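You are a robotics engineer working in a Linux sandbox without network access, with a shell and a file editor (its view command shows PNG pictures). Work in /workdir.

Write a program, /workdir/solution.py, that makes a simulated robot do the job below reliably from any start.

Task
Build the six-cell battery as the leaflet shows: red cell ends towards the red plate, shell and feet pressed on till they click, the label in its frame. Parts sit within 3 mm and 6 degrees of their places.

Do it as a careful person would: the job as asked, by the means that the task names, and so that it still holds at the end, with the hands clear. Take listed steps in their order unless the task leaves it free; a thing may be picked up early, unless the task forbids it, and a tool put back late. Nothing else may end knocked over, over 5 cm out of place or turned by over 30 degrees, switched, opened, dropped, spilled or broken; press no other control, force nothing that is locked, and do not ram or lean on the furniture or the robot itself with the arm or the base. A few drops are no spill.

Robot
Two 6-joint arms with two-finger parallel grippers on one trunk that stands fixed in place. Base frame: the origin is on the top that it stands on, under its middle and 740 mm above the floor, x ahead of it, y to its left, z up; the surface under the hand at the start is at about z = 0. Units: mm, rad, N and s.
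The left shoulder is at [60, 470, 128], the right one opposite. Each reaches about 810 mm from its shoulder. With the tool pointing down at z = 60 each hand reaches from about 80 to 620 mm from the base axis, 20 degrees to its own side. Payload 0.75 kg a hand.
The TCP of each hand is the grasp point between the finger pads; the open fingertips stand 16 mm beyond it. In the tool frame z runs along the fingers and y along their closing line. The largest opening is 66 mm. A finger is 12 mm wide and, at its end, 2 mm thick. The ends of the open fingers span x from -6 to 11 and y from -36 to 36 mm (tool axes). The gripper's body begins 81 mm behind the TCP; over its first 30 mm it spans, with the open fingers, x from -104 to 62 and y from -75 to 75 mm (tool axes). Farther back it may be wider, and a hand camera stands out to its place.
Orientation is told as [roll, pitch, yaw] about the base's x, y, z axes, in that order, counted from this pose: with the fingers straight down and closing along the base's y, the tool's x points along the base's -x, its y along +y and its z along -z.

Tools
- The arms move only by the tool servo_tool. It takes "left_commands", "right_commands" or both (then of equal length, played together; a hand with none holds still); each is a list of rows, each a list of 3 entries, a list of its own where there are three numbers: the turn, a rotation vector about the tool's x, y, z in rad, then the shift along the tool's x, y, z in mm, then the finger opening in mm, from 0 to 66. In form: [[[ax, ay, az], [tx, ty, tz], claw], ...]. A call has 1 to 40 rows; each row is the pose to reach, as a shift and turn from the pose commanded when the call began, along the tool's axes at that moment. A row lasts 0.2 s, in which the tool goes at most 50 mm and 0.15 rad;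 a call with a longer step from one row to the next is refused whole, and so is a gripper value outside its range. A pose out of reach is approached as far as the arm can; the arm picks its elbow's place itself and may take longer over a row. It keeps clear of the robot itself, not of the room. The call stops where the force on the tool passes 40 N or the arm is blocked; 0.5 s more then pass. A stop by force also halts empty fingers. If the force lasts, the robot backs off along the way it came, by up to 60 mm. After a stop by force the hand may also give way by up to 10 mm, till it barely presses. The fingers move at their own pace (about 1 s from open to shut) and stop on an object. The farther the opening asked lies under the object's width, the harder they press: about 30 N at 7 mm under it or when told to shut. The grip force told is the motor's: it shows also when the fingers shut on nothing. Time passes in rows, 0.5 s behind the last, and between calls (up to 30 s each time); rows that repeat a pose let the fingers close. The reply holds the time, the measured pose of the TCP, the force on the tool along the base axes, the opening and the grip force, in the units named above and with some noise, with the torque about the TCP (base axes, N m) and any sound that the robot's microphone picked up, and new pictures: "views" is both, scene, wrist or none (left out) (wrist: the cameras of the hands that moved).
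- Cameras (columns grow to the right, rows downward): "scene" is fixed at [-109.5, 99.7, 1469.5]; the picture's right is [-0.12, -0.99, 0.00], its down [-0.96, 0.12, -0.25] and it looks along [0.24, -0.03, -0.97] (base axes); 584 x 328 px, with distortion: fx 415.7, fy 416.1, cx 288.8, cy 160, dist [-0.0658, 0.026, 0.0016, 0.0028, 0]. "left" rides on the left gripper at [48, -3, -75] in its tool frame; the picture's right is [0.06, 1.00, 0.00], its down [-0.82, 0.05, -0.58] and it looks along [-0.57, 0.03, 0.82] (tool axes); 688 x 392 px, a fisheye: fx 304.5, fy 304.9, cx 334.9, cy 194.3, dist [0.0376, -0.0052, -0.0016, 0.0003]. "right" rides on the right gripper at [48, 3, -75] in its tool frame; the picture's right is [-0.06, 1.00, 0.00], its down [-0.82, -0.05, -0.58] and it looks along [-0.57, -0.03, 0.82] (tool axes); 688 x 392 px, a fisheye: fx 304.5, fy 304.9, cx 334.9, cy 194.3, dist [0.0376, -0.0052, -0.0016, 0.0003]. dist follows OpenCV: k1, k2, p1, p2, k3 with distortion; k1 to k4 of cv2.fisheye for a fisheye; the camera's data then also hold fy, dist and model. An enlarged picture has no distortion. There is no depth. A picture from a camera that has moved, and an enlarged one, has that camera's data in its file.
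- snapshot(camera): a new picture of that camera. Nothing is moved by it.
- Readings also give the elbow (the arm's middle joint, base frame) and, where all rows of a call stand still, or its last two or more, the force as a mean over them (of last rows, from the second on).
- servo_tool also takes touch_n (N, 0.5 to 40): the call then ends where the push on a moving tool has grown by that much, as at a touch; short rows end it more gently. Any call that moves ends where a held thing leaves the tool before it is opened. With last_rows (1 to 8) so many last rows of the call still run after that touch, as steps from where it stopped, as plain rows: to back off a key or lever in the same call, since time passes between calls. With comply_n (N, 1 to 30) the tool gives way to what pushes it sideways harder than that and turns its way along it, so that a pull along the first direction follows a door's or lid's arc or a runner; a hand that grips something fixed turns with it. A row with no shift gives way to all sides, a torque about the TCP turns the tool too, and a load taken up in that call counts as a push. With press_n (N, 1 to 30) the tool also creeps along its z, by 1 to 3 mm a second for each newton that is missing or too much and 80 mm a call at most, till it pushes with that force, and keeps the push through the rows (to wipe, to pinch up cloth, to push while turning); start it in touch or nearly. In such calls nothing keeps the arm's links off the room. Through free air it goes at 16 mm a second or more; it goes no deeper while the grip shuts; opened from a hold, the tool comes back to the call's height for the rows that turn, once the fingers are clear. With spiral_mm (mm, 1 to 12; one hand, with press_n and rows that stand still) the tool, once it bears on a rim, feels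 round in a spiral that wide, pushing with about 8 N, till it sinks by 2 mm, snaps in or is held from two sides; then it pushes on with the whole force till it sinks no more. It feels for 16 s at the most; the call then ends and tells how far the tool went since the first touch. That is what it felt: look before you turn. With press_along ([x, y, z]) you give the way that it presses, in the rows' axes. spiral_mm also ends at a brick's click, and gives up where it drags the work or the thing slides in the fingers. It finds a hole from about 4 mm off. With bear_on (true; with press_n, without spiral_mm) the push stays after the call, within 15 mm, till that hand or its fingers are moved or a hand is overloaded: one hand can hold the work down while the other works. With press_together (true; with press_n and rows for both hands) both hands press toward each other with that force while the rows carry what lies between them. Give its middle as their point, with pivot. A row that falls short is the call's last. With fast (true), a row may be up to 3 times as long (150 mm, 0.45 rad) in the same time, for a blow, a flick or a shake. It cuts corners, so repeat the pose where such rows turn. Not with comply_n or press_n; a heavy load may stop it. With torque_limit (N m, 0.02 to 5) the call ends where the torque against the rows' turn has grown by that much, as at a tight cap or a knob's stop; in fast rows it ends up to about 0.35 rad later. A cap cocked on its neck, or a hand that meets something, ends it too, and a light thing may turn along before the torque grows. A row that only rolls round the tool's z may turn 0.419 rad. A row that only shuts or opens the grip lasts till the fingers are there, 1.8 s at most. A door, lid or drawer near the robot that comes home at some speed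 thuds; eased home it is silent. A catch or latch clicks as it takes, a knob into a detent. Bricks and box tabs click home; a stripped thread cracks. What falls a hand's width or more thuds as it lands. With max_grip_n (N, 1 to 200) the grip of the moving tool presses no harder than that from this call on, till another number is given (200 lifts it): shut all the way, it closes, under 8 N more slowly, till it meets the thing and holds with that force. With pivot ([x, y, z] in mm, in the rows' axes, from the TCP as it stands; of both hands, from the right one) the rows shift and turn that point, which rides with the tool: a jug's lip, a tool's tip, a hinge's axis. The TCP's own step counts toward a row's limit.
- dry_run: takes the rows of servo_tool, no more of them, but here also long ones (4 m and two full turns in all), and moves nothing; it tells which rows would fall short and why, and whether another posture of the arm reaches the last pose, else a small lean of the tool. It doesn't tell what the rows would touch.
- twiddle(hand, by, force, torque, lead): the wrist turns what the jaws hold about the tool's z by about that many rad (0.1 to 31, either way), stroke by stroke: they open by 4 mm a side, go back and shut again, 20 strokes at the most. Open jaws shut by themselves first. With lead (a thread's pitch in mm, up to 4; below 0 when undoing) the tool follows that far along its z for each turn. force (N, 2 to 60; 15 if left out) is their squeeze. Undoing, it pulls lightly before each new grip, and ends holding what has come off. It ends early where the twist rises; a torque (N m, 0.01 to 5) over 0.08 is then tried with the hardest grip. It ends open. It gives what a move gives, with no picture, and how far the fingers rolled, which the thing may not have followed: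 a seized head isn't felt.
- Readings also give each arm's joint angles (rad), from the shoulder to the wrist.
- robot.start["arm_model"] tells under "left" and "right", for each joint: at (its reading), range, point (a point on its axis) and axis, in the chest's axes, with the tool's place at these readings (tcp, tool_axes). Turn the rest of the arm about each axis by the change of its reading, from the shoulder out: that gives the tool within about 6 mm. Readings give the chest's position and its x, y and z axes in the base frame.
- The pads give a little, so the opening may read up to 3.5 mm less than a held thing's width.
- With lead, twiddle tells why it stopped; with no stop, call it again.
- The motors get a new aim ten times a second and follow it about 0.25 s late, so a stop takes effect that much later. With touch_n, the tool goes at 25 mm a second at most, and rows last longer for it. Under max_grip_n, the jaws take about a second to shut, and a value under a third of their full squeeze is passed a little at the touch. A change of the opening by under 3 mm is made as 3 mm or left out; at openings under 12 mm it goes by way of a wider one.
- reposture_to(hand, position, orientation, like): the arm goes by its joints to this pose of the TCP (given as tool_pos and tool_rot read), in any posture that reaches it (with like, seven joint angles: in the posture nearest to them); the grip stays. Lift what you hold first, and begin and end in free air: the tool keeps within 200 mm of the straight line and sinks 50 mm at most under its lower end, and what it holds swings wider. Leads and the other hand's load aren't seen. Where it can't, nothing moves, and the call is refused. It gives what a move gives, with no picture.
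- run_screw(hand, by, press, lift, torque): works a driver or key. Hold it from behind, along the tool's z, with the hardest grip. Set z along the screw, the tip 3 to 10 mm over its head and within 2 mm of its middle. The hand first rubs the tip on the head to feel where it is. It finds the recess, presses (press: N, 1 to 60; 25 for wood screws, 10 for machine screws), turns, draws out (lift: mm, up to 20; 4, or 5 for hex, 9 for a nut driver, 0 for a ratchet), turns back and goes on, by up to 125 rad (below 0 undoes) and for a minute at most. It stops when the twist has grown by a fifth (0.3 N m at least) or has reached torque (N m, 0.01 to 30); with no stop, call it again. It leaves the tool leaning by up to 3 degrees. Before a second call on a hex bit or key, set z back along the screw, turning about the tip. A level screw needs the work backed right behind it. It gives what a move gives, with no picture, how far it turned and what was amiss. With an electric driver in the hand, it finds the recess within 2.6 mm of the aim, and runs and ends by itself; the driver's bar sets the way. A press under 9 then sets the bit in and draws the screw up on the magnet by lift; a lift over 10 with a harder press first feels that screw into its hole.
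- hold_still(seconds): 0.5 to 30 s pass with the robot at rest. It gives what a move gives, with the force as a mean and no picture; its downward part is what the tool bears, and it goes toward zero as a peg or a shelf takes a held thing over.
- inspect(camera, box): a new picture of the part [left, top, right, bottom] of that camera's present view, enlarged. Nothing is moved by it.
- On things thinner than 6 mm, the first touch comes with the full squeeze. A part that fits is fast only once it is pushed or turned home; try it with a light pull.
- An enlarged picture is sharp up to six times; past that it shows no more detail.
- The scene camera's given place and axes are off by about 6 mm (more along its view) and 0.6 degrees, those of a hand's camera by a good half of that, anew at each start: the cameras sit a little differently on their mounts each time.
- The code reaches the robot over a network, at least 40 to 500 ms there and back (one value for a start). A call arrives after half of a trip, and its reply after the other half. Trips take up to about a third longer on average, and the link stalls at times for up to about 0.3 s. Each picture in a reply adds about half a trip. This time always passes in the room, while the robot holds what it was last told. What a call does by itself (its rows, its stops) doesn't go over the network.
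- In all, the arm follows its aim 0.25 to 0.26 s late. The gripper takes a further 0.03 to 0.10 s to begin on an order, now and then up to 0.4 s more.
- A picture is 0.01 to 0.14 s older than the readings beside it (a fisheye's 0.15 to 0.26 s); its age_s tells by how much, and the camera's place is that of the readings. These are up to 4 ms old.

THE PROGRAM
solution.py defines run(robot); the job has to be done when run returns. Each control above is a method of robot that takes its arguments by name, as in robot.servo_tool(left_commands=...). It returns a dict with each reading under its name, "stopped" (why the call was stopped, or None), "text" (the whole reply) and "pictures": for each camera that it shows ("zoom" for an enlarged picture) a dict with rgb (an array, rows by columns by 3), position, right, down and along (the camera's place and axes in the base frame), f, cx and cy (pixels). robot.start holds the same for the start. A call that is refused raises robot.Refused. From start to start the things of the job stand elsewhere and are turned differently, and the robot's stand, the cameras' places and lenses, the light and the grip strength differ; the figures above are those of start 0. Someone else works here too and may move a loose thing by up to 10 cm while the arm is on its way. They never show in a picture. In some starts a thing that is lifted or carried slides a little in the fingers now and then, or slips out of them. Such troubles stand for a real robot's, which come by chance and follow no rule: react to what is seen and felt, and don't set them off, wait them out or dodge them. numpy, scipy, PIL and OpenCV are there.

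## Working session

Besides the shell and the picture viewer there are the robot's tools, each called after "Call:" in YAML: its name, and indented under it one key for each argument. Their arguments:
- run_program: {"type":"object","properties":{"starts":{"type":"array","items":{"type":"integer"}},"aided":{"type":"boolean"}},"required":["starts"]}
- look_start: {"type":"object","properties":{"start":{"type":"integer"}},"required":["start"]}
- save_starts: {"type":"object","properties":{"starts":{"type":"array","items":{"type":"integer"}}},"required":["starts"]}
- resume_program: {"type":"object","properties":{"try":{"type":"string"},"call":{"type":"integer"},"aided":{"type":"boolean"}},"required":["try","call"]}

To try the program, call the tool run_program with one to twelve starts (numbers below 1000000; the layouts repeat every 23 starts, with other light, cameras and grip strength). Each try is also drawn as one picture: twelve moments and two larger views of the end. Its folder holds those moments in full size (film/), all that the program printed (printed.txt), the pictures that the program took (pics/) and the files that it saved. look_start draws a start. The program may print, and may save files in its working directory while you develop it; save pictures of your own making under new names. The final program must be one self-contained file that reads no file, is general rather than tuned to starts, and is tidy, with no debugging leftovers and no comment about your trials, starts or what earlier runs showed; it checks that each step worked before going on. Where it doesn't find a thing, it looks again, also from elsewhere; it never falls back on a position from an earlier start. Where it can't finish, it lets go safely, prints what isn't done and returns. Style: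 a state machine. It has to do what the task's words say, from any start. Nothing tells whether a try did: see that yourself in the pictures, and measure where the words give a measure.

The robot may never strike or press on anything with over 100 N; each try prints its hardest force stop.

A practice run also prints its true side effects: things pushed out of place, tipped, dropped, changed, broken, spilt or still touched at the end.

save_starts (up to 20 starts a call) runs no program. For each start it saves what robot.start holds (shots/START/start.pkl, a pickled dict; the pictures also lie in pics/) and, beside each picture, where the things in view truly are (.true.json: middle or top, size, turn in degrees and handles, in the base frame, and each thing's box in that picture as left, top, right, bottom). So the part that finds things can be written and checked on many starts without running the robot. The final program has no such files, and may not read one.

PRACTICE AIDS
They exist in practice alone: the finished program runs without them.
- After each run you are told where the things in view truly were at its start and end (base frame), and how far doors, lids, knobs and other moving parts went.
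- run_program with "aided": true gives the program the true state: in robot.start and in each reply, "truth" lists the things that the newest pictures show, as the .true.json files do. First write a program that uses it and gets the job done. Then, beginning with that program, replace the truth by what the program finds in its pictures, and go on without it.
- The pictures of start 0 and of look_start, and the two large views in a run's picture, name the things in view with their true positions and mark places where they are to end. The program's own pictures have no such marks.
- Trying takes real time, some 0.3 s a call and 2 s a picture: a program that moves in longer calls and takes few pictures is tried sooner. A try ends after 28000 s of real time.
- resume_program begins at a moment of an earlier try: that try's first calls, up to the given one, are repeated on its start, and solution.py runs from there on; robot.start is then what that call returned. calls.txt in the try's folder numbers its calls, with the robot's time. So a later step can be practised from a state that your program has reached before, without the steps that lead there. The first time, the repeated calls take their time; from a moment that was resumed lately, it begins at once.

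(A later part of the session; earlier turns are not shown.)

```bash
cd /workdir; cat dev/src/20_arm.py
```

```text
# --------------------------------------------------------------------------- arms

JOINTS = [0, 1, 3, 4, 5, 6]
LINK_MASS = np.array([0.0, 0.8, 0.6, 0.3, 0.3, 0.8])
WRIST_TO_TCP = 200.0
REACH = 592.0
FULL_SQUEEZE = 200.0
STIFFNESS = np.array([60.0, 280.0, 240.0, 40.0, 105.0, 40.0])  # N m per rad
CAMERAS = {'left': nudge((48.0, -2.9, -74.6, -0.4897, -0.4616, 1.4597)),
           'right': nudge((48.0, 2.9, -74.6, -0.4687, -0.4981, 1.5746))}


class Trouble(Exception):
    """A step did not work out."""


class Chain:
    """The kinematics of one arm, from the robot's own model."""

    def __init__(self, start, side):
        model = start['arm_model'][side]
        chest = pose(start['chest position'], orthonormal(np.array(start['chest axes']).T))
        self.home = np.array(model['at'])[JOINTS]
        self.limits = np.array(model['range'])[JOINTS]
        self.points = apply(chest, np.array(model['point'])[JOINTS])
        self.axes = unit(np.array(model['axis'])[JOINTS] @ chest[:3, :3].T)
        self.tool = chest @ pose(model['tcp'], orthonormal(np.array(model['tool_axes']).T))
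        self.shoulder = self.points[1]

    def corrected(self, offsets, shift):
        """The chain whose joints truly stand that much further than they read, and which is shifted as a whole."""
        other = copy.copy(self)
        other.home, other.points, other.tool = self.home - offsets, self.points + shift, shifted(self.tool, shift)
        other.shoulder = other.points[1]
        return other

    def links(self, joints):
        """The tool's pose, and a point on each joint's axis with that axis."""
        turn, shift = np.eye(3), np.zeros(3)
        points, axes = np.empty((6, 3)), np.empty((6, 3))
        for j in range(6):
            points[j], axes[j] = turn @ self.points[j] + shift, turn @ self.axes[j]
            turn = turn @ rotation(self.axes[j] * (joints[j] - self.home[j]))
            shift = points[j] - turn @ self.points[j]
        return pose(shift, turn) @ self.tool, points, axes

    def forward(self, joints):
        return self.links(joints)[0]

    def jacobian(self, joints):
        tool, points, axes = self.links(joints)
        return tool, np.vstack([np.cross(axes, tool[:3, 3] - points).T, axes.T])

    def solve(self, target, seed):
        """The joint angles near seed that reach target, or None."""
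        joints = np.array(seed, float)
        scale = np.array([1, 1, 1, WRIST_TO_TCP, WRIST_TO_TCP, WRIST_TO_TCP])
        for _ in range(40):
            tool, slope = self.jacobian(joints)
            error = scale * np.r_[target[:3, 3] - tool[:3, 3], rotation_vector(target[:3, :3] @ tool[:3, :3].T)]
            if np.abs(error).max() < 0.01:
                return joints
            slope = slope * scale[:, None]
            step = np.linalg.solve(slope.T @ slope + np.eye(6), slope.T @ error)
            joints += step * min(1.0, 0.5 / np.abs(step).max())
        return None

    def wrist(self, target):
        return target[:3, 3] - WRIST_TO_TCP * target[:3, 2] - self.shoulder

    def allows(self, joints, spare):
        margin = 0.1 + 0.15 * spare
        return (joints > self.limits[:, 0] + margin).all() and (joints < self.limits[:, 1] - margin).all()

    def posture(self, target, spare=1.0):
        """The usual posture (elbow up, forearm not flipped) for a pose, with some reach to spare; or None."""
        wrist = self.wrist(target)
        if np.linalg.norm(wrist) > REACH - 12 * spare or np.hypot(wrist[0], wrist[1]) < 110 + 15 * spare:
            return None
        seed = self.home.copy()
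        seed[0] = np.arctan2(wrist[1], wrist[0]) * self.axes[0, 2]
        tool, _, axes = self.links(seed)
        seed[5] += rotation_vector(target[:3, :3] @ tool[:3, :3].T) @ axes[5]
        joints = self.solve(target, seed)
        if joints is None:
            return None
        joints[5] = wrap(joints[5])
        return joints if self.allows(joints, spare) and abs(joints[3]) < 2.2 else None

    def drawn_in(self, target):
        """That pose, shifted level towards the shoulder as far as it takes to reach it."""
        wrist = self.wrist(target)
        excess = np.hypot(*wrist[:2]) - np.sqrt((REACH - 6) ** 2 - wrist[2] ** 2)
        return shifted(target, -max(excess, 0) * unit(wrist * (1, 1, 0)))

    def gravity(self, joints):
        """The torque (N m) of the arm's own weight on each joint."""
        tool, points, axes = self.links(joints)
        centres = np.vstack([(points[:5] + points[1:]) / 2, apply(tool, (-10, 0, -100))])
        moments = np.cumsum((LINK_MASS[:, None] * centres)[::-1], 0)[::-1]
        masses = np.cumsum(LINK_MASS[::-1])[::-1]
        return np.sum(np.cross(moments - masses[:, None] * points, -0.00981 * UP) * axes, 1)


class Arm:
    """One arm. Its poses are true ones: the readings corrected by the calibration."""

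    def __init__(self, robot, side):
        self.robot, self.side = robot, side
        self.sign = 1 if side == 'left' else -1
        self.model = Chain(robot.start, side)
        self.chain, self.mount = self.model, CAMERAS[side]
        self.bias = np.zeros((2, 6))
        self.claw, self.held, self.in_hand, self.sounds = 66.0, None, None, ''
        self.gaps, self.gap, self.cast = [], np.zeros(6), np.zeros(2)
        self.read(robot.start)
        self.lens = self.view(robot.start['pictures'][side])
        self.command, self.synced = self.joints.copy(), False

    # ---- readings and pictures

    def read(self, reply):
        self.reply, self.sounds = reply, self.sounds + str(reply.get('heard', ''))
        roll, pitch, yaw = reply[self.side + '_tool_rot']
        rough = np.array(reply[self.side + '_joint angles'])[JOINTS]
        self.told = tool_pose(reply[self.side + '_tool_pos'], yaw, pitch, roll)
        fine = self.model.solve(pose(self.told[:3, 3] + self.gap[:3], rotation(self.gap[3:]) @ self.told[:3, :3]), rough)
        self.joints = rough if fine is None or np.abs(fine - rough).max() > 0.03 else fine
        self.width = reply[self.side + '_gripper_width']
        self.force = np.array(reply[self.side + '_contact_force'], float)
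        return reply

    @property
    def pose(self):
        return self.chain.forward(self.joints)

    def view(self, picture):
        """Places a picture; the first after a move also tells how the pictures' poses differ from the readings."""
        view = View(picture)
        tool = view.read @ inverse(CAMERAS[self.side])
        if self.told is not None:
            self.gaps.append(np.r_[(tool - self.told)[:3, 3], rotation_vector(tool[:3, :3] @ self.told[:3, :3].T)])
            self.gap, self.told = np.median(self.gaps, 0), None
        joints = self.model.solve(tool, self.joints)
        self.joints = self.joints if joints is None else joints
        view.arm, view.joints, view.width, view.cast = self, self.joints.copy(), self.width, self.cast
        view.tool = self.pose
        view.pose = view.tool @ self.mount
        return view

    def look(self):
        return self.view(self.robot.snapshot(camera=self.side)['pictures'][self.side])

    def zoom(self, box):
        return self.view(self.robot.inspect(camera=self.side, box=[int(v) for v in box])['pictures']['zoom'])

    def zoom_on(self, points, margin=10.0):
        """A picture of these points and a margin round them, enlarged if they leave room for that."""
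        self.lens.pose = self.pose @ self.mount
        size = np.array(self.lens.rgb.shape[1::-1]) - 1
        pixels = np.clip(self.lens.project(points), 0, size)
        half = np.ptp(pixels, axis=0).max() / 2 + margin / self.lens.pixel_size(points.mean(0))
        if half > 0.65 * size[1]:
            return self.look()
        half = np.clip(half, size[0] / 12, size[1] / 2)
        middle = np.clip((pixels.min(0) + pixels.max(0)) / 2, half, size - half)
        return self.zoom([*(middle - half), *(middle + half)])

    # ---- motion

    def sync(self):
        """Gives the arm an absolute aim, so that the commanded pose is known again."""
        self.command = self.joints + self.lag(self.joints, np.zeros(6))
        aim = self.model.forward(self.command)
        angles = Rotation.from_matrix(aim[:3, :3] @ DOWN).as_euler('xyz')
        self.read(self.robot.reposture_to(hand=self.side, position=aim[:3, 3].tolist(), orientation=angles.tolist(),
                                          like=self.reply[self.side + '_joint angles']))
        self.synced = True

    def lag(self, joints, direction):
        """How far the command has to lead each joint, at rest (0) or moving (-1 or 1)."""
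        load = self.chain.gravity(joints)
        rest = np.array([0, -2.9, -1.4, -5, -5, 0]) * load
        band = np.array([3, 6 + 1.5 * abs(load[1]), 6, 2, 3, 2.5])
        learnt = np.where(direction > 0, self.bias[1], self.bias[0]) * np.abs(direction) + \
            self.bias.mean(0) * (1 - np.abs(direction))
        return (rest + band * direction) / 1000 + learnt

    def play(self, commands, **options):
        """Sends a list of commanded joint angles as rows of servo_tool."""
        if not self.synced:
            self.sync()
        commands = self.paced(commands)
        for first in range(0, len(commands), 40):
            origin = inverse(self.model.forward(self.command))
            steps = [origin @ self.model.forward(joints) for joints in commands[first:first + 40]]
            rows = [[rotation_vector(step[:3, :3]).tolist(), step[:3, 3].tolist(), float(self.claw)] for step in steps]
            reply = self.read(self.robot.servo_tool(**{self.side + '_commands': rows}, **options))
            self.command = commands[first + len(rows) - 1]
            if reply['stopped']:
                self.synced = False
                raise Trouble(reply['stopped'])
        return reply

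    def paced(self, commands):
        """Splits steps that are too long for one row."""
        result, last = [], self.command
        for joints in commands:
            step = inverse(self.chain.forward(last)) @ self.chain.forward(joints)
            size = max(np.linalg.norm(step[:3, 3]) / 45, np.linalg.norm(rotation_vector(step[:3, :3])) / 0.13)
            count = max(1, int(np.ceil(size)))
            result += [last + (joints - last) * (k + 1) / count for k in range(count)]
            last = joints
        return result

    def follow(self, path, free=True):
        """Runs along joint angles, with the command leading by what friction holds back."""
        before, commands = self.joints, []
        for joints in path:
            moving = np.abs(joints - before) > 0.0012
            direction = np.where(moving, np.sign(joints - before), 0)
            before = np.where(moving, joints, before)
            commands.append(joints + self.lag(joints, direction))
        self.play(commands + [commands[-1], path[-1] + self.lag(path[-1], 0.3 * direction)])
        if np.linalg.norm((self.chain.forward(path[-1]) - self.pose)[:3, 3]) > 18:
            self.synced = False
            raise Trouble('the %s arm fell short' % self.side)
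        if free:
            miss = np.clip(path[-1] - self.joints, -0.008, 0.008)
            for j in np.flatnonzero(direction):
                self.bias[int(direction[j] > 0), j] += 0.3 * miss[j]
            self.bias = np.clip(self.bias, -0.015, 0.015)

    def line(self, target, step=30.0, start=None, arc=False):
        """Joint angles along the way to target, straight or else round the shoulder."""
        first = self.joints if start is None else start
        last = self.chain.posture(target, 0.0)
        if last is None:
            raise Trouble('a pose is out of reach of the %s arm' % self.side)
        origin = self.chain.forward(first)
        length = np.linalg.norm(target[:3, 3] - origin[:3, 3])
        turn = np.abs((last - first)[3:]).sum() + abs(last[0] - first[0])
        count = max(1, int(np.ceil(max(length / step, turn / 0.16))))
        path = []
        for k in range(1, count + 1):
            share = k / count
            joints = first + (last - first) * share
            place = origin[:3, 3] + (target[:3, 3] - origin[:3, 3]) * share
            straight = None if arc else self.chain.solve(pose(place, self.chain.forward(joints)[:3, :3]), joints)
            usable = straight is not None and np.abs(straight - joints).max() < 0.6 and self.chain.allows(straight, 0.0)
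            path.append(straight if usable else joints)
        return path

    def move(self, target, step=30.0, free=True):
        self.follow(self.line(target, step), free)

    def settle(self, target, across=0.4, height=1.2, turn=0.008, tries=8):
        """Corrects until the tool is that near to target; the demands ease a little with each try."""
        for attempt in range(tries):
            error = (self.pose - target)[:3, 3]
            twist = np.abs(rotation_vector(self.pose[:3, :3] @ target[:3, :3].T)).max()
            if max(np.abs(error[:2]).max() / across, abs(error[2]) / height, twist / turn) < 1 + 0.07 * attempt:
                break
            self.move(target, 4.0)

    def above(self, target):
        return (self.pose - target)[2, 3]

    def descend(self, target, step=3.0):
        """Goes down to target in short steps, urging a little where it stalls; tells how far above it the tool was held up."""
        give = np.sum(self.chain.jacobian(self.joints)[1][2] ** 2 / STIFFNESS) / 1000
        urges, level = give * np.array([0, 0.6, 1.8, 3.6, 6]), 0
        while self.above(target) > 0.7 and level < len(urges):
            before = self.above(target)
            self.move(shifted(target, UP * (max(before - step, 0) - urges[level])), 1.6, free=False)
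            level = level + 1 if before - self.above(target) < 0.25 * min(step, before) else level // 2
        return self.above(target)

    def push(self, target, force):
        """Leads the command so that the tool, at target's place and its present height, pushes straight down."""
        joints = self.line(shifted(target, UP * self.above(target)))[-1]
        torque = self.chain.jacobian(joints)[1][2] * -force / 1000
        command = joints + self.lag(joints, np.sign(torque) * (np.abs(torque) > 0.3)) + torque / STIFFNESS
        return self.play([command] * 2)

    def grip(self, opening, squeeze=FULL_SQUEEZE):
        self.claw = float(np.clip(opening, 0, 66))
        if not self.synced:
            self.sync()
        self.play([self.command] * 2, max_grip_n=squeeze)
```

```bash
cd /workdir; cat dev/src/10_geometry.py dev/src/15_pictures.py dev/src/25_fit.py
```

```text
"""Builds the six-cell battery with two soft arms and their hand cameras."""
import copy
from collections import namedtuple
from itertools import product

import cv2
import numpy as np
from scipy.spatial import ConvexHull
from scipy.spatial.transform import Rotation

# --------------------------------------------------------------------------- geometry
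# Poses are 4 x 4 matrices; lengths are in mm and angles in rad.

DOWN = np.diag([-1.0, 1.0, -1.0])
UP = np.array([0.0, 0.0, 1.0])


def rotation(vector):
    return cv2.Rodrigues(np.asarray(vector, float))[0]


def rotation_vector(matrix):
    return Rotation.from_matrix(matrix).as_rotvec()


def pose(place=(0, 0, 0), axes=None):
    result = np.eye(4)
    result[:3, 3] = place
    if axes is not None:
        result[:3, :3] = axes
    return result


def flat_pose(x, y, z, yaw):
    return pose((x, y, z), rotation((0, 0, yaw)))


def tool_pose(place, yaw=0.0, pitch=0.0, roll=0.0):
    """The hand pointing down, leant by roll and pitch and then turned by yaw."""
    return pose(place, Rotation.from_euler('xyz', (roll, pitch, yaw)).as_matrix() @ DOWN)


def inverse(frame):
    return pose(-frame[:3, :3].T @ frame[:3, 3], frame[:3, :3].T)


def apply(frame, points):
    return np.asarray(points, float) @ frame[:3, :3].T + frame[:3, 3]


def nudge(six):
    """The pose of a shift (first three numbers) and a rotation vector (last three)."""
    return pose(six[:3], rotation(six[3:]))


def shifted(frame, shift):
    return pose(frame[:3, 3] + shift, frame[:3, :3])


def angle_between(frame, other):
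    return np.arccos(np.clip((np.sum(frame[:3, :3] * other[:3, :3]) - 1) / 2, -1, 1))


def yaw_of(frame):
    return np.arctan2(frame[1, 0], frame[0, 0])


def wrap(angle):
    return (angle + np.pi) % (2 * np.pi) - np.pi


def unit(vector):
    vector = np.asarray(vector, float)
    return vector / np.maximum(np.linalg.norm(vector, axis=-1, keepdims=True), 1e-12)


def orthonormal(matrix):
    left, _, right = np.linalg.svd(matrix)
    return left @ right


def ramp(value, width):
    return np.clip(value / width, 0, 1)


def grid(xs, ys, zs):
    return np.stack(np.meshgrid(xs, ys, zs, indexing='ij'), -1).reshape(-1, 3).astype(float)


def least_squares(residuals, start, steps=6, delta=1e-4):
    """Gauss-Newton; residuals(x) gives the robust residuals first and the priors second."""
    x = np.array(start, float)
    for step in range(steps):
        data, prior = residuals(x)
        value = np.r_[data, prior]
        slope = np.array([(np.concatenate(residuals(x + delta * e)) - value) / delta for e in np.eye(len(x))]).T
        width = max(1.0, 30.0 / 3 ** step)
        weight = np.r_[1 / np.sqrt(1 + (data / width) ** 2), np.ones(len(prior))]
        x -= np.linalg.lstsq(slope * weight[:, None], value * weight, rcond=None)[0]
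    return x
# --------------------------------------------------------------------------- pictures

FAINT = 0.015
TIP = np.array([3.0, 0.0, 16.2])
FINGER = np.vstack([grid((-2, 8), (0, 1.5), (16.2,)), grid((-30,), (7.5, 27), (-57,)), grid((29,), (5, 28), (-52,)),
                    grid((-20, 18), (5, 24), (-33,)), grid((-20, 22), (8, 40), (-80,))])
FINGER_FACES = ConvexHull(FINGER).equations


# A pixel's tones: the logarithms of red over green and of blue over green, the brightness, the brightness over
# that of the surroundings, and how much less blue than these it is.
Tones = namedtuple('Tones', 'r b light ratio warmth')


def neutral(t, within=0.15):
    return ramp(within - np.hypot(t.r, t.b), 0.08)


COLOURS = {
    'teal': lambda t: ramp(-t.r - 1.6 * np.maximum(t.b + 0.03, 0) - 0.08, 0.12) * ramp(t.b + 0.15, 0.08),
    'green': lambda t: ramp(-t.r - 0.06, 0.1) * ramp(-t.b - 0.05, 0.1),
    'red': lambda t: ramp(t.r - 0.4, 0.15) * ramp(t.b + 0.4 * t.r + 0.02, 0.1),
    'yellow': lambda t: ramp(-t.b - 1.5 * np.abs(t.r - 0.02) - 0.13, 0.15),
    'blue': lambda t: ramp(-t.r - 0.08, 0.06) * ramp(t.b + 0.35 * t.r + 0.01, 0.04),
    'dark': lambda t: neutral(t, 0.24) * np.maximum(ramp(75 - t.light, 30), ramp(0.72 - t.ratio, 0.2)),
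    'darker': lambda t: neutral(t, 0.24) * ramp(0.78 - t.ratio, 0.2),
    'paler': lambda t: ramp(t.ratio - 1.1, 0.25),
    'grey': lambda t: neutral(t, 0.155) * ramp(t.light - 55, 25) * ramp(190 - t.light, 25),
    'white': lambda t: neutral(t, 0.155) * ramp(t.light - 130, 30),
    'cream': lambda t: (ramp(t.warmth - 0.012, 0.02) * ramp(-t.b - 0.03, 0.03) * ramp(t.b + 0.25, 0.05)
                        * ramp(0.11 - np.abs(t.r - 0.03), 0.04) * ramp(t.light - 45, 25)),
}


def lookup(image, pixels):
    pixels = np.asarray(pixels, np.float32)
    table = pixels.reshape(len(pixels), -1, 2)
    values = cv2.remap(image, table, None, cv2.INTER_LINEAR, borderMode=cv2.BORDER_REPLICATE)
    return values.reshape(pixels.shape[:-1] + image.shape[2:])


def blocked(faces, eye, points):
    """Whether the sight lines from eye to the points pass through a convex body."""
    height, slope = faces[:, :3] @ eye + faces[:, 3], (points - eye) @ faces[:, :3].T
    crossing = -height / np.where(np.abs(slope) < 1e-9, 1e-9, slope)
    enters = np.where(slope < 0, crossing, 0).max(-1)
    return enters < np.where(slope >= 0, crossing, 1).min(-1).clip(max=1)


class View:
    """A hand camera's picture, with its lens and the camera's pose."""

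    def __init__(self, picture):
        self.rgb = np.ascontiguousarray(picture['rgb'])
        self.focal = np.array([picture['f'], picture.get('fy', picture['f'])], float)
        self.centre = np.array([picture['cx'], picture['cy']], float)
        self.fisheye = np.array(picture['dist'], float) if picture.get('model') == 'fisheye' else None
        axes = orthonormal(np.array([picture['right'], picture['down'], picture['along']], float).T)
        self.read = pose(picture['position'], axes)
        self.pose, self.height = self.read, max(self.read[2, 3], 100.0)
        self.tool, self.width, self.cast, self.maps = None, 66.0, np.zeros(2), {}

    def _bend(self, angle):
        k, square = self.fisheye, angle * angle
        return 1 + square * (k[0] + square * (k[1] + square * (k[2] + square * k[3])))

    def project(self, points, camera=None):
        camera = self.pose if camera is None else camera
        local = (np.asarray(points, float) - camera[:3, 3]) @ camera[:3, :3]
        if self.fisheye is None:
            scale = 1 / np.maximum(local[..., 2], 1e-3)
        else:
            radius = np.hypot(local[..., 0], local[..., 1]) + 1e-12
            angle = np.minimum(np.arctan2(radius, local[..., 2]), 1.7)
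            scale = angle * self._bend(angle) / radius
        return local[..., :2] * scale[..., None] * self.focal + self.centre

    def rays(self, pixels):
        flat = (np.asarray(pixels, float) - self.centre) / self.focal
        if self.fisheye is None:
            depth = np.ones(flat.shape[:-1])
        else:
            radius = np.linalg.norm(flat, axis=-1) + 1e-12
            angle = radius
            for _ in range(6):
                angle = radius / self._bend(angle)
            depth = radius / np.tan(angle)
        return unit(np.concatenate([flat, depth[..., None]], -1)) @ self.pose[:3, :3].T

    def on_plane(self, pixels, height):
        """Where the rays through these pixels meet the level plane at that height."""
        rays = self.rays(pixels)
        reach = (height - self.pose[2, 3]) / np.minimum(rays[..., 2], -1e-3)
        return self.pose[:3, 3] + rays * reach[..., None]

    def pixel_size(self, point):
        return np.linalg.norm(point - self.pose[:3, 3]) / self.focal[0]

    def sees(self, points):
        """Which points are in the picture and not behind a finger."""
        pixels = self.project(points)
        inside = ((pixels > 3) & (pixels < np.array(self.rgb.shape[1::-1]) - 4)).all(-1)
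        inside &= unit(points - self.pose[:3, 3]) @ self.pose[:3, 2] > 0.5
        if self.tool is not None:
            to_tool = inverse(self.tool)
            for side in (1, -1):
                mirror = np.array([1, side, 1])
                shift = np.array([0, self.width / 2, 0])
                inside &= ~blocked(FINGER_FACES, apply(to_tool, self.pose[:3, 3]) * mirror - shift,
                                   apply(to_tool, points) * mirror - shift)
        return inside

    def in_hand(self):
        """The same picture, placed in the tool's frame."""
        other = copy.copy(self)
        other.pose, other.tool = inverse(self.tool) @ self.pose, np.eye(4)
        return other

    def smooth(self):
        if 'smooth' not in self.maps:
            self.maps['smooth'] = cv2.GaussianBlur(self.rgb.astype(np.float32), (0, 0), 0.6 if self.fisheye is not None else 1.1)
        return self.maps['smooth']

    def colour(self, name):
        """How well each pixel matches a colour, from 0 to 1."""
        if name not in self.maps:
            self.maps[name] = COLOURS[name](self.tones()).astype(np.float32)
        return self.maps[name]

    def surroundings(self, image):
        """The median of a map of 0 to 255 over some 40 mm round each pixel."""
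        scale = min(self.height / self.focal[0] / 2, 1.0)
        small = cv2.resize(image, None, fx=scale, fy=scale, interpolation=cv2.INTER_AREA)
        return cv2.resize(cv2.medianBlur(np.clip(small + 0.5, 0, 255).astype(np.uint8), 21).astype(np.float32), image.shape[::-1])

    def tones(self):
        if 'tones' not in self.maps:
            logs, light = np.log(self.smooth() + 8), self.smooth().mean(2)
            red, blue = logs[..., 0] - logs[..., 1] - self.cast[0], logs[..., 2] - logs[..., 1] - self.cast[1]
            self.maps['tones'] = Tones(red, blue, light, (light + 10) / (self.surroundings(light) + 10),
                                       (self.surroundings(128 + 400 * blue) - 128) / 400 - blue)
        return self.maps['tones']

    def edges(self):
        """Thin edges, as their strength times the cosine and the sine of twice their direction."""
        if 'edges' not in self.maps:
            image = self.smooth()
            level = 8 * (cv2.blur(image, (5, 5)).mean(2, keepdims=True) + 30)
            dx, dy = cv2.Sobel(image, cv2.CV_32F, 1, 0) / level, cv2.Sobel(image, cv2.CV_32F, 0, 1) / level
            double = np.dstack([(dx * dx - dy * dy).mean(2), (2 * dx * dy).mean(2)])
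            power, angle = np.linalg.norm(double, axis=2), np.arctan2(double[..., 1], double[..., 0]) / 2
            rows, columns = np.indices(power.shape, np.float32)
            crest = np.ones(power.shape, bool)
            for way in (1, -1):
                crest &= power >= cv2.remap(power, columns + way * np.cos(angle), rows + way * np.sin(angle), cv2.INTER_LINEAR)
            self.maps['edges'] = double * (crest / (power + FAINT ** 2))[..., None]
        return self.maps['edges']

    def sample(self, name, pixels, level):
        """A colour's or the edges' map at these pixels, blurred over about 2 ** level pixels."""
        if (name, 0) not in self.maps:
            self.maps[name, 0] = cv2.GaussianBlur(self.edges() if name == 'edges' else self.colour(name), (0, 0), 0.8)
        for k in range(1, level + 1):
            if (name, k) not in self.maps:
                self.maps[name, k] = cv2.pyrDown(self.maps[name, k - 1]) * (1.7 if name == 'edges' else 1)
        return lookup(self.maps[name, level], pixels / 2 ** level)
# --------------------------------------------------------------------------- fitting shapes to pictures
# A shape is a function of the eye's place in the thing's own frame. It gives the edges seen from there,
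# as points with their directions, and spots: (colour, points, weight) that should have that colour, or
# with a negative weight should not.

def segment(a, b, spacing=3.0):
    a, b = np.array(a, float), np.array(b, float)
    count = int(np.clip(np.linalg.norm(b - a) / spacing, 4, 14))
    shares = (np.arange(count)[:, None] + 0.8) / (count + 0.6)
    return np.hstack([a + (b - a) * shares, np.tile(unit(b - a), (count, 1))])


def polygon(corners):
    return np.vstack([segment(corners[k - 1], corners[k]) for k in range(len(corners))])


def rectangle(x, y, z):
    return polygon([(x, y, z), (-x, y, z), (-x, -y, z), (x, -y, z)])


def panel(left, right, y, low, high):
    """An upright rectangle."""
    return polygon([(left, y, low), (right, y, low), (right, y, high), (left, y, high)])


def box_edges(eye, half):
    """The edges of a box that border on a face turned to the eye."""
    edges = []
    for along in range(3):
        u, v = (along + 1) % 3, (along + 2) % 3
        for su in (1, -1):
            for sv in (1, -1):
                if su * eye[u] > half[u] or sv * eye[v] > half[v]:
                    ends = np.zeros((2, 3))
                    ends[:, u], ends[:, v], ends[:, along] = su * half[u], sv * half[v], (-half[along], half[along])
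                    edges.append(segment(*ends))
    return np.vstack(edges)


def ring(eye, x, radius, facing=0):
    """The part in sight of a circle round the x axis; all of it, if it is an end (facing 1 or -1) turned to the eye."""
    angles = np.arange(20) * np.pi / 10 + np.arctan2(eye[2], eye[1])
    out = np.c_[0 * angles, np.cos(angles), np.sin(angles)]
    edges = np.hstack([out * radius + (x, 0, 0), np.cross((1, 0, 0), out)])
    return edges if facing * (eye[0] - x) > 0 else edges[out @ eye > radius + 0.15 * np.hypot(*eye[1:])]


def flanks(eye, first, last, radius):
    """The two outlines of a cylinder round the x axis."""
    bearing, spread = np.arctan2(eye[2], eye[1]), np.arccos(min(1.0, radius / np.hypot(*eye[1:])))
    sides = [radius * np.array([np.cos(bearing + way * spread), np.sin(bearing + way * spread)]) for way in (1, -1)]
    return np.vstack([segment((first, *side), (last, *side)) for side in sides])


def outline(shape, view, frame):
    """The edges and spots of a shape at that pose which this picture shows, and their share of all."""
    edges, spots = shape(apply(inverse(frame), view.pose[:3, 3]))
    shown = view.sees(apply(frame, edges[:, :3]))
    spots = [(name, points[view.sees(apply(frame, points))], weight / len(points)) for name, points, weight in spots]
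    return edges[shown], [spot for spot in spots if len(spot[1])], shown.mean()


def carried(frames, points):
    return np.einsum('nij,kj->nki', frames[:, :3, :3], points) + frames[:, None, :3, 3]


def match(view, edges, spots, frames, blur):
    """How well the picture bears out the edges, and the colours, at each of many poses."""
    level = int(np.clip(np.round(np.log2(max(blur / view.pixel_size(frames[0, :3, 3]), 1e-3))), 0, 5))
    lines = np.zeros(len(frames))
    if len(edges):
        pixels = view.project(carried(frames, edges[:, :3]))
        way = unit(view.project(carried(frames, edges[:, :3] + edges[:, 3:])) - pixels)
        seen = view.sample('edges', pixels, level)
        agree = seen[..., 0] * (way[..., 1] ** 2 - way[..., 0] ** 2) - seen[..., 1] * 2 * way[..., 0] * way[..., 1]
        lines = np.tanh(2.5 * agree).clip(min=-0.1).mean(1)
    colours = sum(weight * view.sample(name, view.project(carried(frames, points)), max(level - 1, 0)).sum(1)
                  for name, points, weight in spots)
    return lines, colours + np.zeros(len(frames))


def rating(shape, view, frame):
    lines, colours = match(view, *outline(shape, view, frame)[:2], frame[None], 0.3)
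    return lines[0] + 0.5 * colours[0]


def nearest_edges(view, edges, frame, reach):
    """For each model edge point the nearest clear edge across it: its pixel, the way across, and a weight."""
    pixels = view.project(apply(frame, edges[:, :3]))
    way = unit(view.project(apply(frame, edges[:, :3] + edges[:, 3:])) - pixels)
    across = way[:, ::-1] * (1, -1)
    steps = np.arange(-np.ceil(reach) - 2, np.ceil(reach) + 3)
    line = pixels[:, None] + across[:, None] * steps[:, None]
    profile = sum(lookup(view.smooth(), line + shift * way[:, None]) for shift in (-1.5, 0, 1.5)) / 3
    slope = np.linalg.norm(profile[:, 2:] - profile[:, :-2], axis=2) / (3.5 * (profile.mean((1, 2))[:, None] + 30))
    left, middle, right = slope[:, :-2], slope[:, 1:-1], slope[:, 2:]
    strength = middle ** 2 / (middle ** 2 + FAINT ** 2) * ((middle >= left) & (middle > right))
    best = np.arange(len(edges)), (strength * middle ** 0.3 * np.exp(-(steps[2:-2] / reach) ** 2)).argmax(1)
    offset = steps[2:-2][best[1]] + ((left - right) / (2 * np.minimum(left - 2 * middle + right, -1e-9)))[best].clip(-1, 1)
    return pixels + across * offset[:, None], across, strength[best]


class Fit:
    """A search for a shape's pose round a guess. Spread (shifts, then turns) is along the given axes."""

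    def __init__(self, shape, views, guess, spread, axes=None):
        self.shape, self.guess, self.spread = shape, guess, np.array(spread, float)
        self.axes = rotation((0, 0, yaw_of(guess))) if axes is None else axes
        self.views = [view for view in views if outline(shape, view, guess)[2] > 0.3]
        self.pose, self.lines, self.colours, self.score = guess, 0.0, 0.0, -1.0

    def poses(self, x):
        steps = np.atleast_2d(x) * self.spread
        frames = np.tile(self.guess, (len(steps), 1, 1))
        frames[:, :3, :3] = Rotation.from_rotvec(steps[:, 3:] @ self.axes.T).as_matrix() @ self.guess[:3, :3]
        frames[:, :3, 3] += steps[:, :3] @ self.axes.T
        return frames

    def rate(self, x, blur):
        frames = self.poses(x)
        marks = np.mean([match(view, *outline(self.shape, view, frames[0])[:2], frames, blur) for view in self.views], 0)
        return marks[0] + 0.5 * marks[1] - 0.006 * np.sum(np.atleast_2d(x) ** 2, 1), marks

    def polish(self, x, reaches=(1.5, 1.0, 0.6, 0.4, 0.4)):
        """Draws the shape's edges on to the pictures' ones, which are sought within these distances."""
        for reach in reaches:
            frames = self.poses(np.vstack([x, x + 1e-3 * np.eye(6)]))
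            rows = [np.c_[np.eye(6), x]]
            for view in self.views:
                edges = outline(self.shape, view, frames[0])[0]
                if len(edges):
                    size = view.pixel_size(frames[0, :3, 3])
                    width = max(reach / size, 1.5)
                    found, across, strength = nearest_edges(view, edges, frames[0], width)
                    miss = np.sum((view.project(carried(frames, edges[:, :3])) - found) * across, 2)
                    weight = strength / np.sqrt(1 + (2.5 * miss[0] / width) ** 2) / np.hypot(0.8, 0.25 / size)
                    rows.append(np.c_[(miss[1:] - miss[0]).T / 1e-3, miss[0]] * weight[:, None])
            rows = np.vstack(rows)
            x = x - np.linalg.lstsq(rows[:, :6], rows[:, 6], rcond=None)[0]
        return x

    def run(self, count=1500, finalists=4):
        if not self.views:
            return self
        random = np.random.default_rng(0)
        size = np.abs(self.shape(np.array([0.0, 30.0, 200.0]))[0][:, :3]).max()
        width = max(self.spread[:3].max(), 0.6 * size * self.spread[3:].max())
        x, scale = np.vstack([np.zeros(6), 1.2 * random.normal(size=(count, 6))]), 1.0
        while True:
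            x = x[np.argsort(-self.rate(x, 0.35 * scale * width)[0])[:24]]
            if scale * width < 1.5:
                break
            scale *= 0.4
            x = np.vstack([x, np.repeat(x, count // 48, 0) + scale * random.normal(size=(count // 48 * 24, 6))])
        starts = []
        for candidate in x:
            if len(starts) < finalists and all(np.abs(candidate - other).max() * width > 1.0 for other in starts):
                starts.append(candidate)
        for start in starts + [np.zeros(6)]:
            found = self.polish(start)
            score, marks = self.rate(found, 0.3)
            if score[0] > self.score:
                self.pose, self.score, (self.lines, self.colours) = self.poses(found)[0], score[0], marks[:, 0]
        return self
```

```bash
cd /workdir/dev; cat dv.py; echo ------; cat t91.py; echo -----; cat exp/debug.py; ls ../runs/041_start106 ../runs/042_start102; ls ../runs/041_start106/pics | tail -60 | tr '\n' ' '
```

```text
import sys,glob,pickle; sys.path.insert(0,'/workdir/dev')
from lib import *
np.set_printoptions(precision=2,suppress=True,linewidth=200)
def views(run):
    f=open(glob.glob(f'/workdir/runs/{run}/views.pkl' if '_' in run else f'/workdir/runs/{run}*/views.pkl')[0],'rb'); out=[]
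    while True:
        try: d=pickle.load(f)
        except EOFError: break
        v=View.__new__(View); v.cast=np.zeros(2); v.maps={}; v.__dict__.update(d); v.height=max(v.read[2,3],100); v.rgb=cv2.imdecode(d['rgb'],1); out.append(v)
    for side in ('left','right'):
        C=[]
        for v in out:
            if v.side==side and v.tag=='cal':
                P=apply(v.jig,grid((-80,-70,-60,-10,0,10,60,70,80),LANES,(10,))); m=v.sees(P)
                if m.sum()>3: C.append(np.median(lookup(v.smooth(),v.project(P[m])),0))
        if C:
            l=np.log(np.median(C,0)+8)
            for v in out:
                if v.side==side: v.cast=l[[0,2]]-l[1]
    return out
def show(ims,cols=2,scale=1.0,tags=None,out='/workdir/pics/m.png',gamma=1.0):
    ims=[cv2.resize(np.ascontiguousarray(i),None,fx=scale,fy=scale,interpolation=cv2.INTER_CUBIC if scale>1 else cv2.INTER_AREA) for i in ims]
    ims=[np.dstack([i]*3) if i.ndim==2 else i for i in ims]
    if gamma!=1: ims=[(255*(i/255.)**gamma).astype(np.uint8) for i in ims]
    h=max(i.shape[0] for i in ims); w=max(i.shape[1] for i in ims); rows=(len(ims)+cols-1)//cols
    W=np.zeros((h*rows,w*cols,3),np.uint8)
    for k,i in enumerate(ims):
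        i=i.copy()
        if tags: cv2.putText(i,str(tags[k]),(3,14),0,0.5,(255,255,0),1,cv2.LINE_AA)
        W[(k//cols)*h:(k//cols)*h+i.shape[0],(k%cols)*w:(k%cols)*w+i.shape[1]]=i
    cv2.imwrite(out,W[...,::-1])
def ortho(v,frame,xr,yr,res=0.1,grid=5,gamma=1.0):
    """picture of the plane z=0 of frame; x to the right, y up"""
    xs=np.arange(xr[0],xr[1],res); ys=np.arange(yr[1],yr[0],-res)
    X,Y=np.meshgrid(xs,ys); u=v.project(apply(frame,np.dstack([X,Y,0*X]))).astype(np.float32)
    im=cv2.remap(v.rgb,u[...,0],u[...,1],cv2.INTER_CUBIC)
    im=(255*(im/255.)**gamma).astype(np.uint8)
    if grid:
        o=im.copy()
        for x in np.arange(np.ceil(xr[0]/grid)*grid,xr[1],grid):
            c=int(round((x-xr[0])/res)); cv2.line(o,(c,0),(c,im.shape[0]),(0,255,0),1)
        for y in np.arange(np.ceil(yr[0]/grid)*grid,yr[1],grid):
            c=int(round((yr[1]-y)/res)); cv2.line(o,(0,c),(im.shape[1],c),(0,255,0),1)
        im=cv2.addWeighted(im,.8,o,.2,0)
        g=grid*(2 if grid/res<40 else 1)
        for x in np.arange(np.ceil(xr[0]/g)*g,xr[1],g): cv2.putText(im,'%g'%x,(int((x-xr[0])/res)-8,im.shape[0]-4),0,0.4,(255,255,0),1,cv2.LINE_AA)
        for y in np.arange(np.ceil(yr[0]/g)*g,yr[1],g): cv2.putText(im,'%g'%y,(1,int((yr[1]-y)/res)+4),0,0.4,(255,255,0),1,cv2.LINE_AA)
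    return im
def plane(origin,x,y):
    x=np.array(x,float); y=np.array(y,float)
    return pose(origin,np.array([x,y,np.cross(x,y)]).T)
def refit(v):
    """turn a zoom so that the marks fall in place"""
    P=apply(v.jig,MARKS); u=v.project(P); im=v.rgb.astype(np.float32); obs=[]
    for k,(p,q) in enumerate(zip(P,u)):
        r=int(5.5*v.focal[0]/np.linalg.norm(p-v.pose[:3,3]))
        x,y=int(q[0]),int(q[1])
        if min(x,y)<r or max(x,y)>687-r: continue
        w=im[y-r:y+r,x-r:x+r]; s=w[...,0]-w[...,1] if k<6 else w.mean(2)
        s=s-np.median(s); m=s>0.5*np.percentile(s,99.5)
        n,l,st,c=cv2.connectedComponentsWithStats(m.astype(np.uint8))
        j=1+np.argmin(np.linalg.norm(c[1:]-r,axis=1)+1000*(st[1:,4]<30))
        obs.append((p,c[j]+[x-r,y-r]))
    P=np.array([o[0] for o in obs]); U=np.array([o[1] for o in obs]); T=v.pose
    x=least_squares(lambda x:((v.project(P,T@nudge(x*[.5,.5,.5,.002,.002,.002]))-U).ravel()/0.5,x),np.zeros(6))
    v.pose=T@nudge(x*[.5,.5,.5,.002,.002,.002]); return len(obs),x,(v.project(P)-U).std()
def overlay(v,shape,frame,crop=None,zoom=1,gamma=1.0):
    im=(255*(v.rgb/255.)**gamma).astype(np.uint8); e,sp,_=outline(shape,v,frame); u=v.project(apply(frame,e[:,:3])) if len(e) else np.zeros((0,2)); o=np.zeros(2)
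    if crop:
        c=v.project(frame[:3,3]); M=np.array([[zoom,0,crop*zoom-c[0]*zoom],[0,zoom,crop*zoom-c[1]*zoom]]); im=cv2.warpAffine(im,M,(2*crop*zoom,)*2,flags=cv2.INTER_CUBIC); f=lambda u:u*zoom+M[:,2]
    else: f=lambda u:u; im=im.copy()
    for p in f(u): cv2.circle(im,(int(p[0]*8),int(p[1]*8)),10,(0,255,0),-1,cv2.LINE_AA,3)
    for n,P,w in sp:
        for p in f(v.project(apply(frame,P))): cv2.circle(im,(int(p[0]),int(p[1])),1,(255,0,255) if w>0 else (255,255,0),-1)
    return im
class Fake:
    def __init__(s,n): s.start=pickle.load(open(f'/workdir/shots/{n}/start.pkl','rb'))
KINDS_BY_NAME={k.name:k for k in (CELL,BLACK_PLATE,WHITE_PLATE,RED_PLATE,BOARD,CONNECTOR,FOOT,SHELL,LABEL)}
def records(path):
    f=open(glob.glob(path)[0],'rb')
    while True:
        try: yield pickle.load(f)
        except EOFError: return
def rundir(run): return f'/workdir/runs/{run}' if '_' in run else f'/workdir/runs/{run}*'
def load(run,ids=None):
    out={}
    for d in records(rundir(run)+'/views.pkl'):
        if ids is None or d['id'] in ids:
            v=View.__new__(View); v.maps={}; v.__dict__.update(d); v.rgb=cv2.imdecode(d['rgb'],1); out[d['id']]=v
    return out
def fits(run): return list(records(rundir(run)+'/fits.pkl'))
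def six(T): return np.r_[T[:3, 3], np.degrees(rotation_vector(T[:3, :3]))]
def job_at(run,call,name=None):
    import zlib,io,lib
    c=[c for c in records(rundir(run)+'/ckpt.pkl') if c[0]==call and name in (None,c[1])][0]
    class U(pickle.Unpickler):
        def persistent_load(s,i): return None if i=='robot' else getattr(lib,i[6:]) if i.startswith('class') else KINDS_BY_NAME[i[5:]]
    return U(io.BytesIO(zlib.decompress(c[3]))).load()
------
# replay the survey pictures of a plain run with the calibration of a debug run on the same start
from dv import *
import json,os
def picture(path):
    d=json.load(open(path[:-4]+'.json')); d['rgb']=cv2.imread(path)[...,::-1]; return d
def placed(J,path,arm=None):
    d=picture(path); name=os.path.basename(path)
    for a in J.arms if arm is None else [arm]:
        if 'zoom' in name or a.side in name:
            v=View(d); tool=v.read@inverse(CAMERAS[a.side])
            if 'zoom' in name: return d
            a.joints=a.model.posture(tool,0.0); a.told=None; a.width=66; return a.view(d)
if __name__=='__main__':
    J=job_at('042_start102',int(sys.argv[1]),'survey')
    P=sorted(glob.glob('/workdir/runs/041_start102/pics/*.png'))
    print([os.path.basename(p)[:-4] for p in P[:50]])
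    V=[placed(J,p) for p in P if int(sys.argv[2])<=int(os.path.basename(p)[:3])<=int(sys.argv[3])]
    for v in V: J.bench.note_bare(v)
    J.bench.jig=J.calibration.jig; J.bench.find_edges(); J.bench.find_leaflet(V)
    for k,v in enumerate(V):
        for f in find(v,LABEL,lambda place:J.bench.top.clearance(place)<0,DISPENSER_TOP): print(k,round(f.score,2),round(f.lines,2),round(f.colours,2),f.pose[:3,3],np.degrees(yaw_of(f.pose)).round(1))
    print({n:b.place for n,b in J.bench.fixtures.items()},[w.place for w in J.bench.walls])
-----
import pickle as _pickle, sys as _sys, time as _time, zlib as _zlib, base64 as _b64, io as _io, traceback as _tb
np.set_printoptions(precision=1, suppress=True, linewidth=200)
class D: calls = 0; t = 0; views = 0; job = None; truth = []; stop_at = None; state = ''; troubles = 0; said = set(); only = None
def log(*a):
    import re
    with open('log.txt', 'a') as f: print(re.sub(r'(?<=\S) +', ' ', ' '.join(map(str, a))).replace('[ ', '['), file=f)
def six(T): return np.r_[T[:3, 3], np.degrees(rotation_vector(T[:3, :3]))]
class Spy:
    def __init__(s, robot): s.r = robot; s.start = robot.start; s.Refused = robot.Refused
    def __getattr__(s, name):
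        def call(**k):
            D.calls += 1
            r = getattr(s.r, name)(**k); D.t = r.get('t', D.t)
            if r.get('truth'): D.truth = r['truth']
            extra = [l for l in r['text'].split('\n') if not l.startswith(('t:', 'left_', 'right_', 'chest')) and 'picture' not in l and 'truth' not in l and 'joints allow' not in l and l.strip() not in ('', 'taken')]
            extra = [l for l in extra if not l.startswith(('stops so far', 'hardest press')) or l not in D.said]; D.said.update(extra)
            if extra and name != 'inspect': log('      #%d %s: %s' % (D.calls, name, ' | '.join(extra)[:260]))
            return r
        return call
def keep(view, tag):
    d = {k: v for k, v in view.__dict__.items() if k not in ('arm', 'maps', 'lens')}
    d.update(side=view.arm.side, tag=tag, t=D.t, rgb=cv2.imencode('.jpg', view.rgb, [cv2.IMWRITE_JPEG_QUALITY, 97, cv2.IMWRITE_JPEG_SAMPLING_FACTOR, cv2.IMWRITE_JPEG_SAMPLING_FACTOR_444])[1], truth=D.truth, jig=D.job.calibration.jig if D.job else None)
    with open('views.pkl', 'ab') as f: _pickle.dump(d, f)
def wrap_method(cls, name, after):
    old = getattr(cls, name)
    def new(self, *a, **k):
        r = old(self, *a, **k); after(self, r, *a, **k); return r
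    setattr(cls, name, new)
def _view(self, v, *a):
    v.id = D.views; D.views += 1; keep(v, D.state)
wrap_method(Arm, 'view', _view)
KIND_OF = {id(k.shape): k for k in (BLACK_PLATE, WHITE_PLATE, RED_PLATE, BOARD, CONNECTOR, CELL, SHELL, FOOT, LABEL)}
def truth_of(kind, place):
    word = {'upper shell': 'upper', 'board': 'protection'}.get(kind.name, kind.name.split()[0])
    T = [t for t in D.truth if word in t['name']]
    return min(T, key=lambda t: np.linalg.norm(place - t['centre'])) if T else None
def note_fit(fit, caller):
    kind = KIND_OF.get(id(fit.shape))
    if kind is None and fit.views and caller in ('measure_hold', 'measure_end', 'smooth_label'):
        log('    flap %s v%d %.2f (%.2f %.2f)' % (caller, fit.views[0].id, fit.score, fit.lines, fit.colours), six(inverse(fit.guess) @ fit.pose))
    if kind is None or not fit.views: return log('    fit', caller, 'no view') if kind else None
    hand = np.allclose(fit.views[0].tool, np.eye(4))
    with open('fits.pkl', 'ab') as f: _pickle.dump(dict(kind=kind.name, ids=[v.id for v in fit.views], pose=fit.pose, guess=fit.guess, hand=hand, caller=caller, score=fit.score, spread=fit.spread), f)
    t = None if hand else truth_of(kind, fit.pose[:3, 3])
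    log('    fit %s v%s %.2f (%.2f %.2f)' % (caller, [v.id for v in fit.views], fit.score, fit.lines, fit.colours), 'moved', six(inverse(fit.guess) @ fit.pose),
        *(['each', ['%.2f' % rating(fit.shape, v, fit.pose) for v in fit.views]] if len(fit.views) > 1 else []),
        *(['vs truth', fit.pose[:3, 3] - t['centre'], 'tilt', t['tilt']] if t else []))
_run = Fit.run
def run_fit(self, *a, **k):
    _run(self, *a, **k); caller = _sys._getframe(1).f_code.co_name
    if caller == '<genexpr>' and _sys._getframe(2).f_code.co_name in ('measure_hold', 'measure_load'): caller = _sys._getframe(2).f_code.co_name
    if caller not in ('find', '<genexpr>', 'locate', '<listcomp>'): note_fit(self, caller)
    return self
Fit.run = run_fit
_locate = locate
def locate(*a, **k):
    fit = _locate(*a, **k); note_fit(fit, 'locate'); return fit
wrap_method(Arm, 'settle', lambda s, r, T, *a, **k: log('    settle', s.side[0], six(pose((s.pose - T)[:3, 3], s.pose[:3, :3] @ T[:3, :3].T)), '#%d' % D.calls))
wrap_method(Arm, 'descend', lambda s, r, T, *a, **k: log('    descend', (s.pose - T)[:3, 3], 'F', s.force, '#%d' % D.calls))
wrap_method(Arm, 'push', lambda s, r, T, F, *a, **k: log('    push %.0f' % F, (s.pose - T)[:3, 3], 'F', s.force, '#%d' % D.calls))
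wrap_method(Arm, 'grip', lambda s, r, w, *a: log('    grip', s.side[0], round(w, 1), '->', s.width) if w < 66 else None)
def _plan(s, p, *a):
    log('    plan %s %.1f at' % (p.arm.side, p.cost), s.part.place, 'hold', apply(p.hold, TIP), 'lean %.2f roll %.2f' % (np.arccos(min(1, abs(p.hold[2, 2]))), np.arccos(min(1, p.turn[2, 2]))), 'relay' if p.goal is None else '')
wrap_method(Job, 'plan', _plan)
class _P(_pickle.Pickler):
    def persistent_id(s, o):
        if isinstance(o, Spy): return 'robot'
        if isinstance(o, Kind): return 'kind:' + o.name
        if isinstance(o, type) and o.__module__ == Job.__module__: return 'class:' + o.__name__
    def reducer_override(s, o):
        if isinstance(o, View):
            d = dict(o.__dict__, maps={}, rgb=np.zeros(o.rgb.shape, np.uint8)); return object.__new__, (View,), d
        return NotImplemented
def checkpoint(job, name):
    f = _io.BytesIO(); _P(f).dump(job)
    with open('ckpt.pkl', 'ab') as g: _pickle.dump((D.calls, name, D.views, _zlib.compress(f.getvalue())), g)
def restore(robot, blob):
    class U(_pickle.Unpickler):
        def persistent_load(s, i):
            return robot if i == 'robot' else globals()[i[6:]] if i.startswith('class') else next(k for k in KIND_OF.values() if k.name == i[5:])
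    return U(_io.BytesIO(_zlib.decompress(blob))).load()
STATES = [n for n in 'find_jig survey refine choose search fetch relay hand_over insert check feel press click take_label bring_label lay_label smooth_label recover accept finish'.split() if hasattr(Job, n)]
def _state(name):
    old = getattr(Job, name)
    def new(self):
        D.state = name
        if name not in ('choose', 'accept'):
            log('#%d t%.0f cpu%.0f %s %s' % (D.calls, D.t, _time.process_time(), name, '' if self.seat is None else '%s %s' % (self.seat.kind.name, self.seat.pose[:2, 3])))
        checkpoint(self, name)
        if D.stop_at and D.stop_at(self, name): raise SystemExit
        try: r = old(self)
        except Exception as e:
            log('  !!', repr(e), '<-', ' '.join(f.name for f in _tb.extract_tb(e.__traceback__) if f.name != 'new')); raise
        if name in ('find_jig', 'refine'):
            c = self.calibration; m = c.residuals(c.values)[0] * 0.4
            log('    jig', c.jig[:3, 3], np.degrees(yaw_of(c.jig)).round(2), 'views', [len(c.sightings[a]) for a in self.arms], 'fingers', [len(c.tips[a]) for a in self.arms], 'med %.2f rms %.2f' % (np.median(abs(m)), m.std()))
        if name in ('survey', 'search'):
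            log('    parts', ', '.join('%s %.2f (%d %d)%s' % (p.kind.name, p.score, *p.place[:2], ' T' * bool(p.toppled)) for p in self.bench.parts if p.seat is None), '| leaflet', 'leaflet' in self.bench.fixtures)
        return r
    new.__name__ = name
    setattr(Job, name, new)
for _n in STATES: _state(_n)
RESUME = None
def begin(robot):
    robot = Spy(robot)
    if RESUME is None:
        D.job = Job(robot); return D.job, D.job.find_jig
    D.calls, name, D.views, blob = _pickle.loads(_b64.b64decode(RESUME))
    D.job = restore(robot, blob); return D.job, getattr(D.job, name)
def run(robot):
    job, state = begin(robot)
    job.run(state)
    print('calls', D.calls, 't', D.t, 'cpu %.0f' % _time.process_time())
../runs/041_start106:
calls.txt
film
film.png
pics
printed.txt
solution.py

../runs/042_start102:
calls.txt
ckpt.pkl
film
film.png
fits.pkl
log.txt
pics
printed.txt
solution.py
views.pkl
906_zoom.json 906_zoom.png 909_zoom.json 909_zoom.png 912_zoom.json 912_zoom.png 915_zoom.json 915_zoom.png 918_zoom.json 918_zoom.png 922_zoom.json 922_zoom.png 925_zoom.json 925_zoom.png 928_zoom.json 928_zoom.png 931_zoom.json 931_zoom.png 934_zoom.json 934_zoom.png 937_zoom.json 937_zoom.png 940_zoom.json 940_zoom.png 944_zoom.json 944_zoom.png 947_zoom.json 947_zoom.png 950_zoom.json 950_zoom.png 953_zoom.json 953_zoom.png 956_zoom.json 956_zoom.png 960_zoom.json 960_zoom.png 963_zoom.json 963_zoom.png 966_zoom.json 966_zoom.png 969_zoom.json 969_zoom.png 972_zoom.json 972_zoom.png 975_zoom.json 975_zoom.png 978_zoom.json 978_zoom.png 981_zoom.json 981_zoom.png 984_zoom.json 984_zoom.png 988_zoom.json 988_zoom.png 991_zoom.json 991_zoom.png 994_zoom.json 994_zoom.png 998_zoom.json 998_zoom.png 
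```

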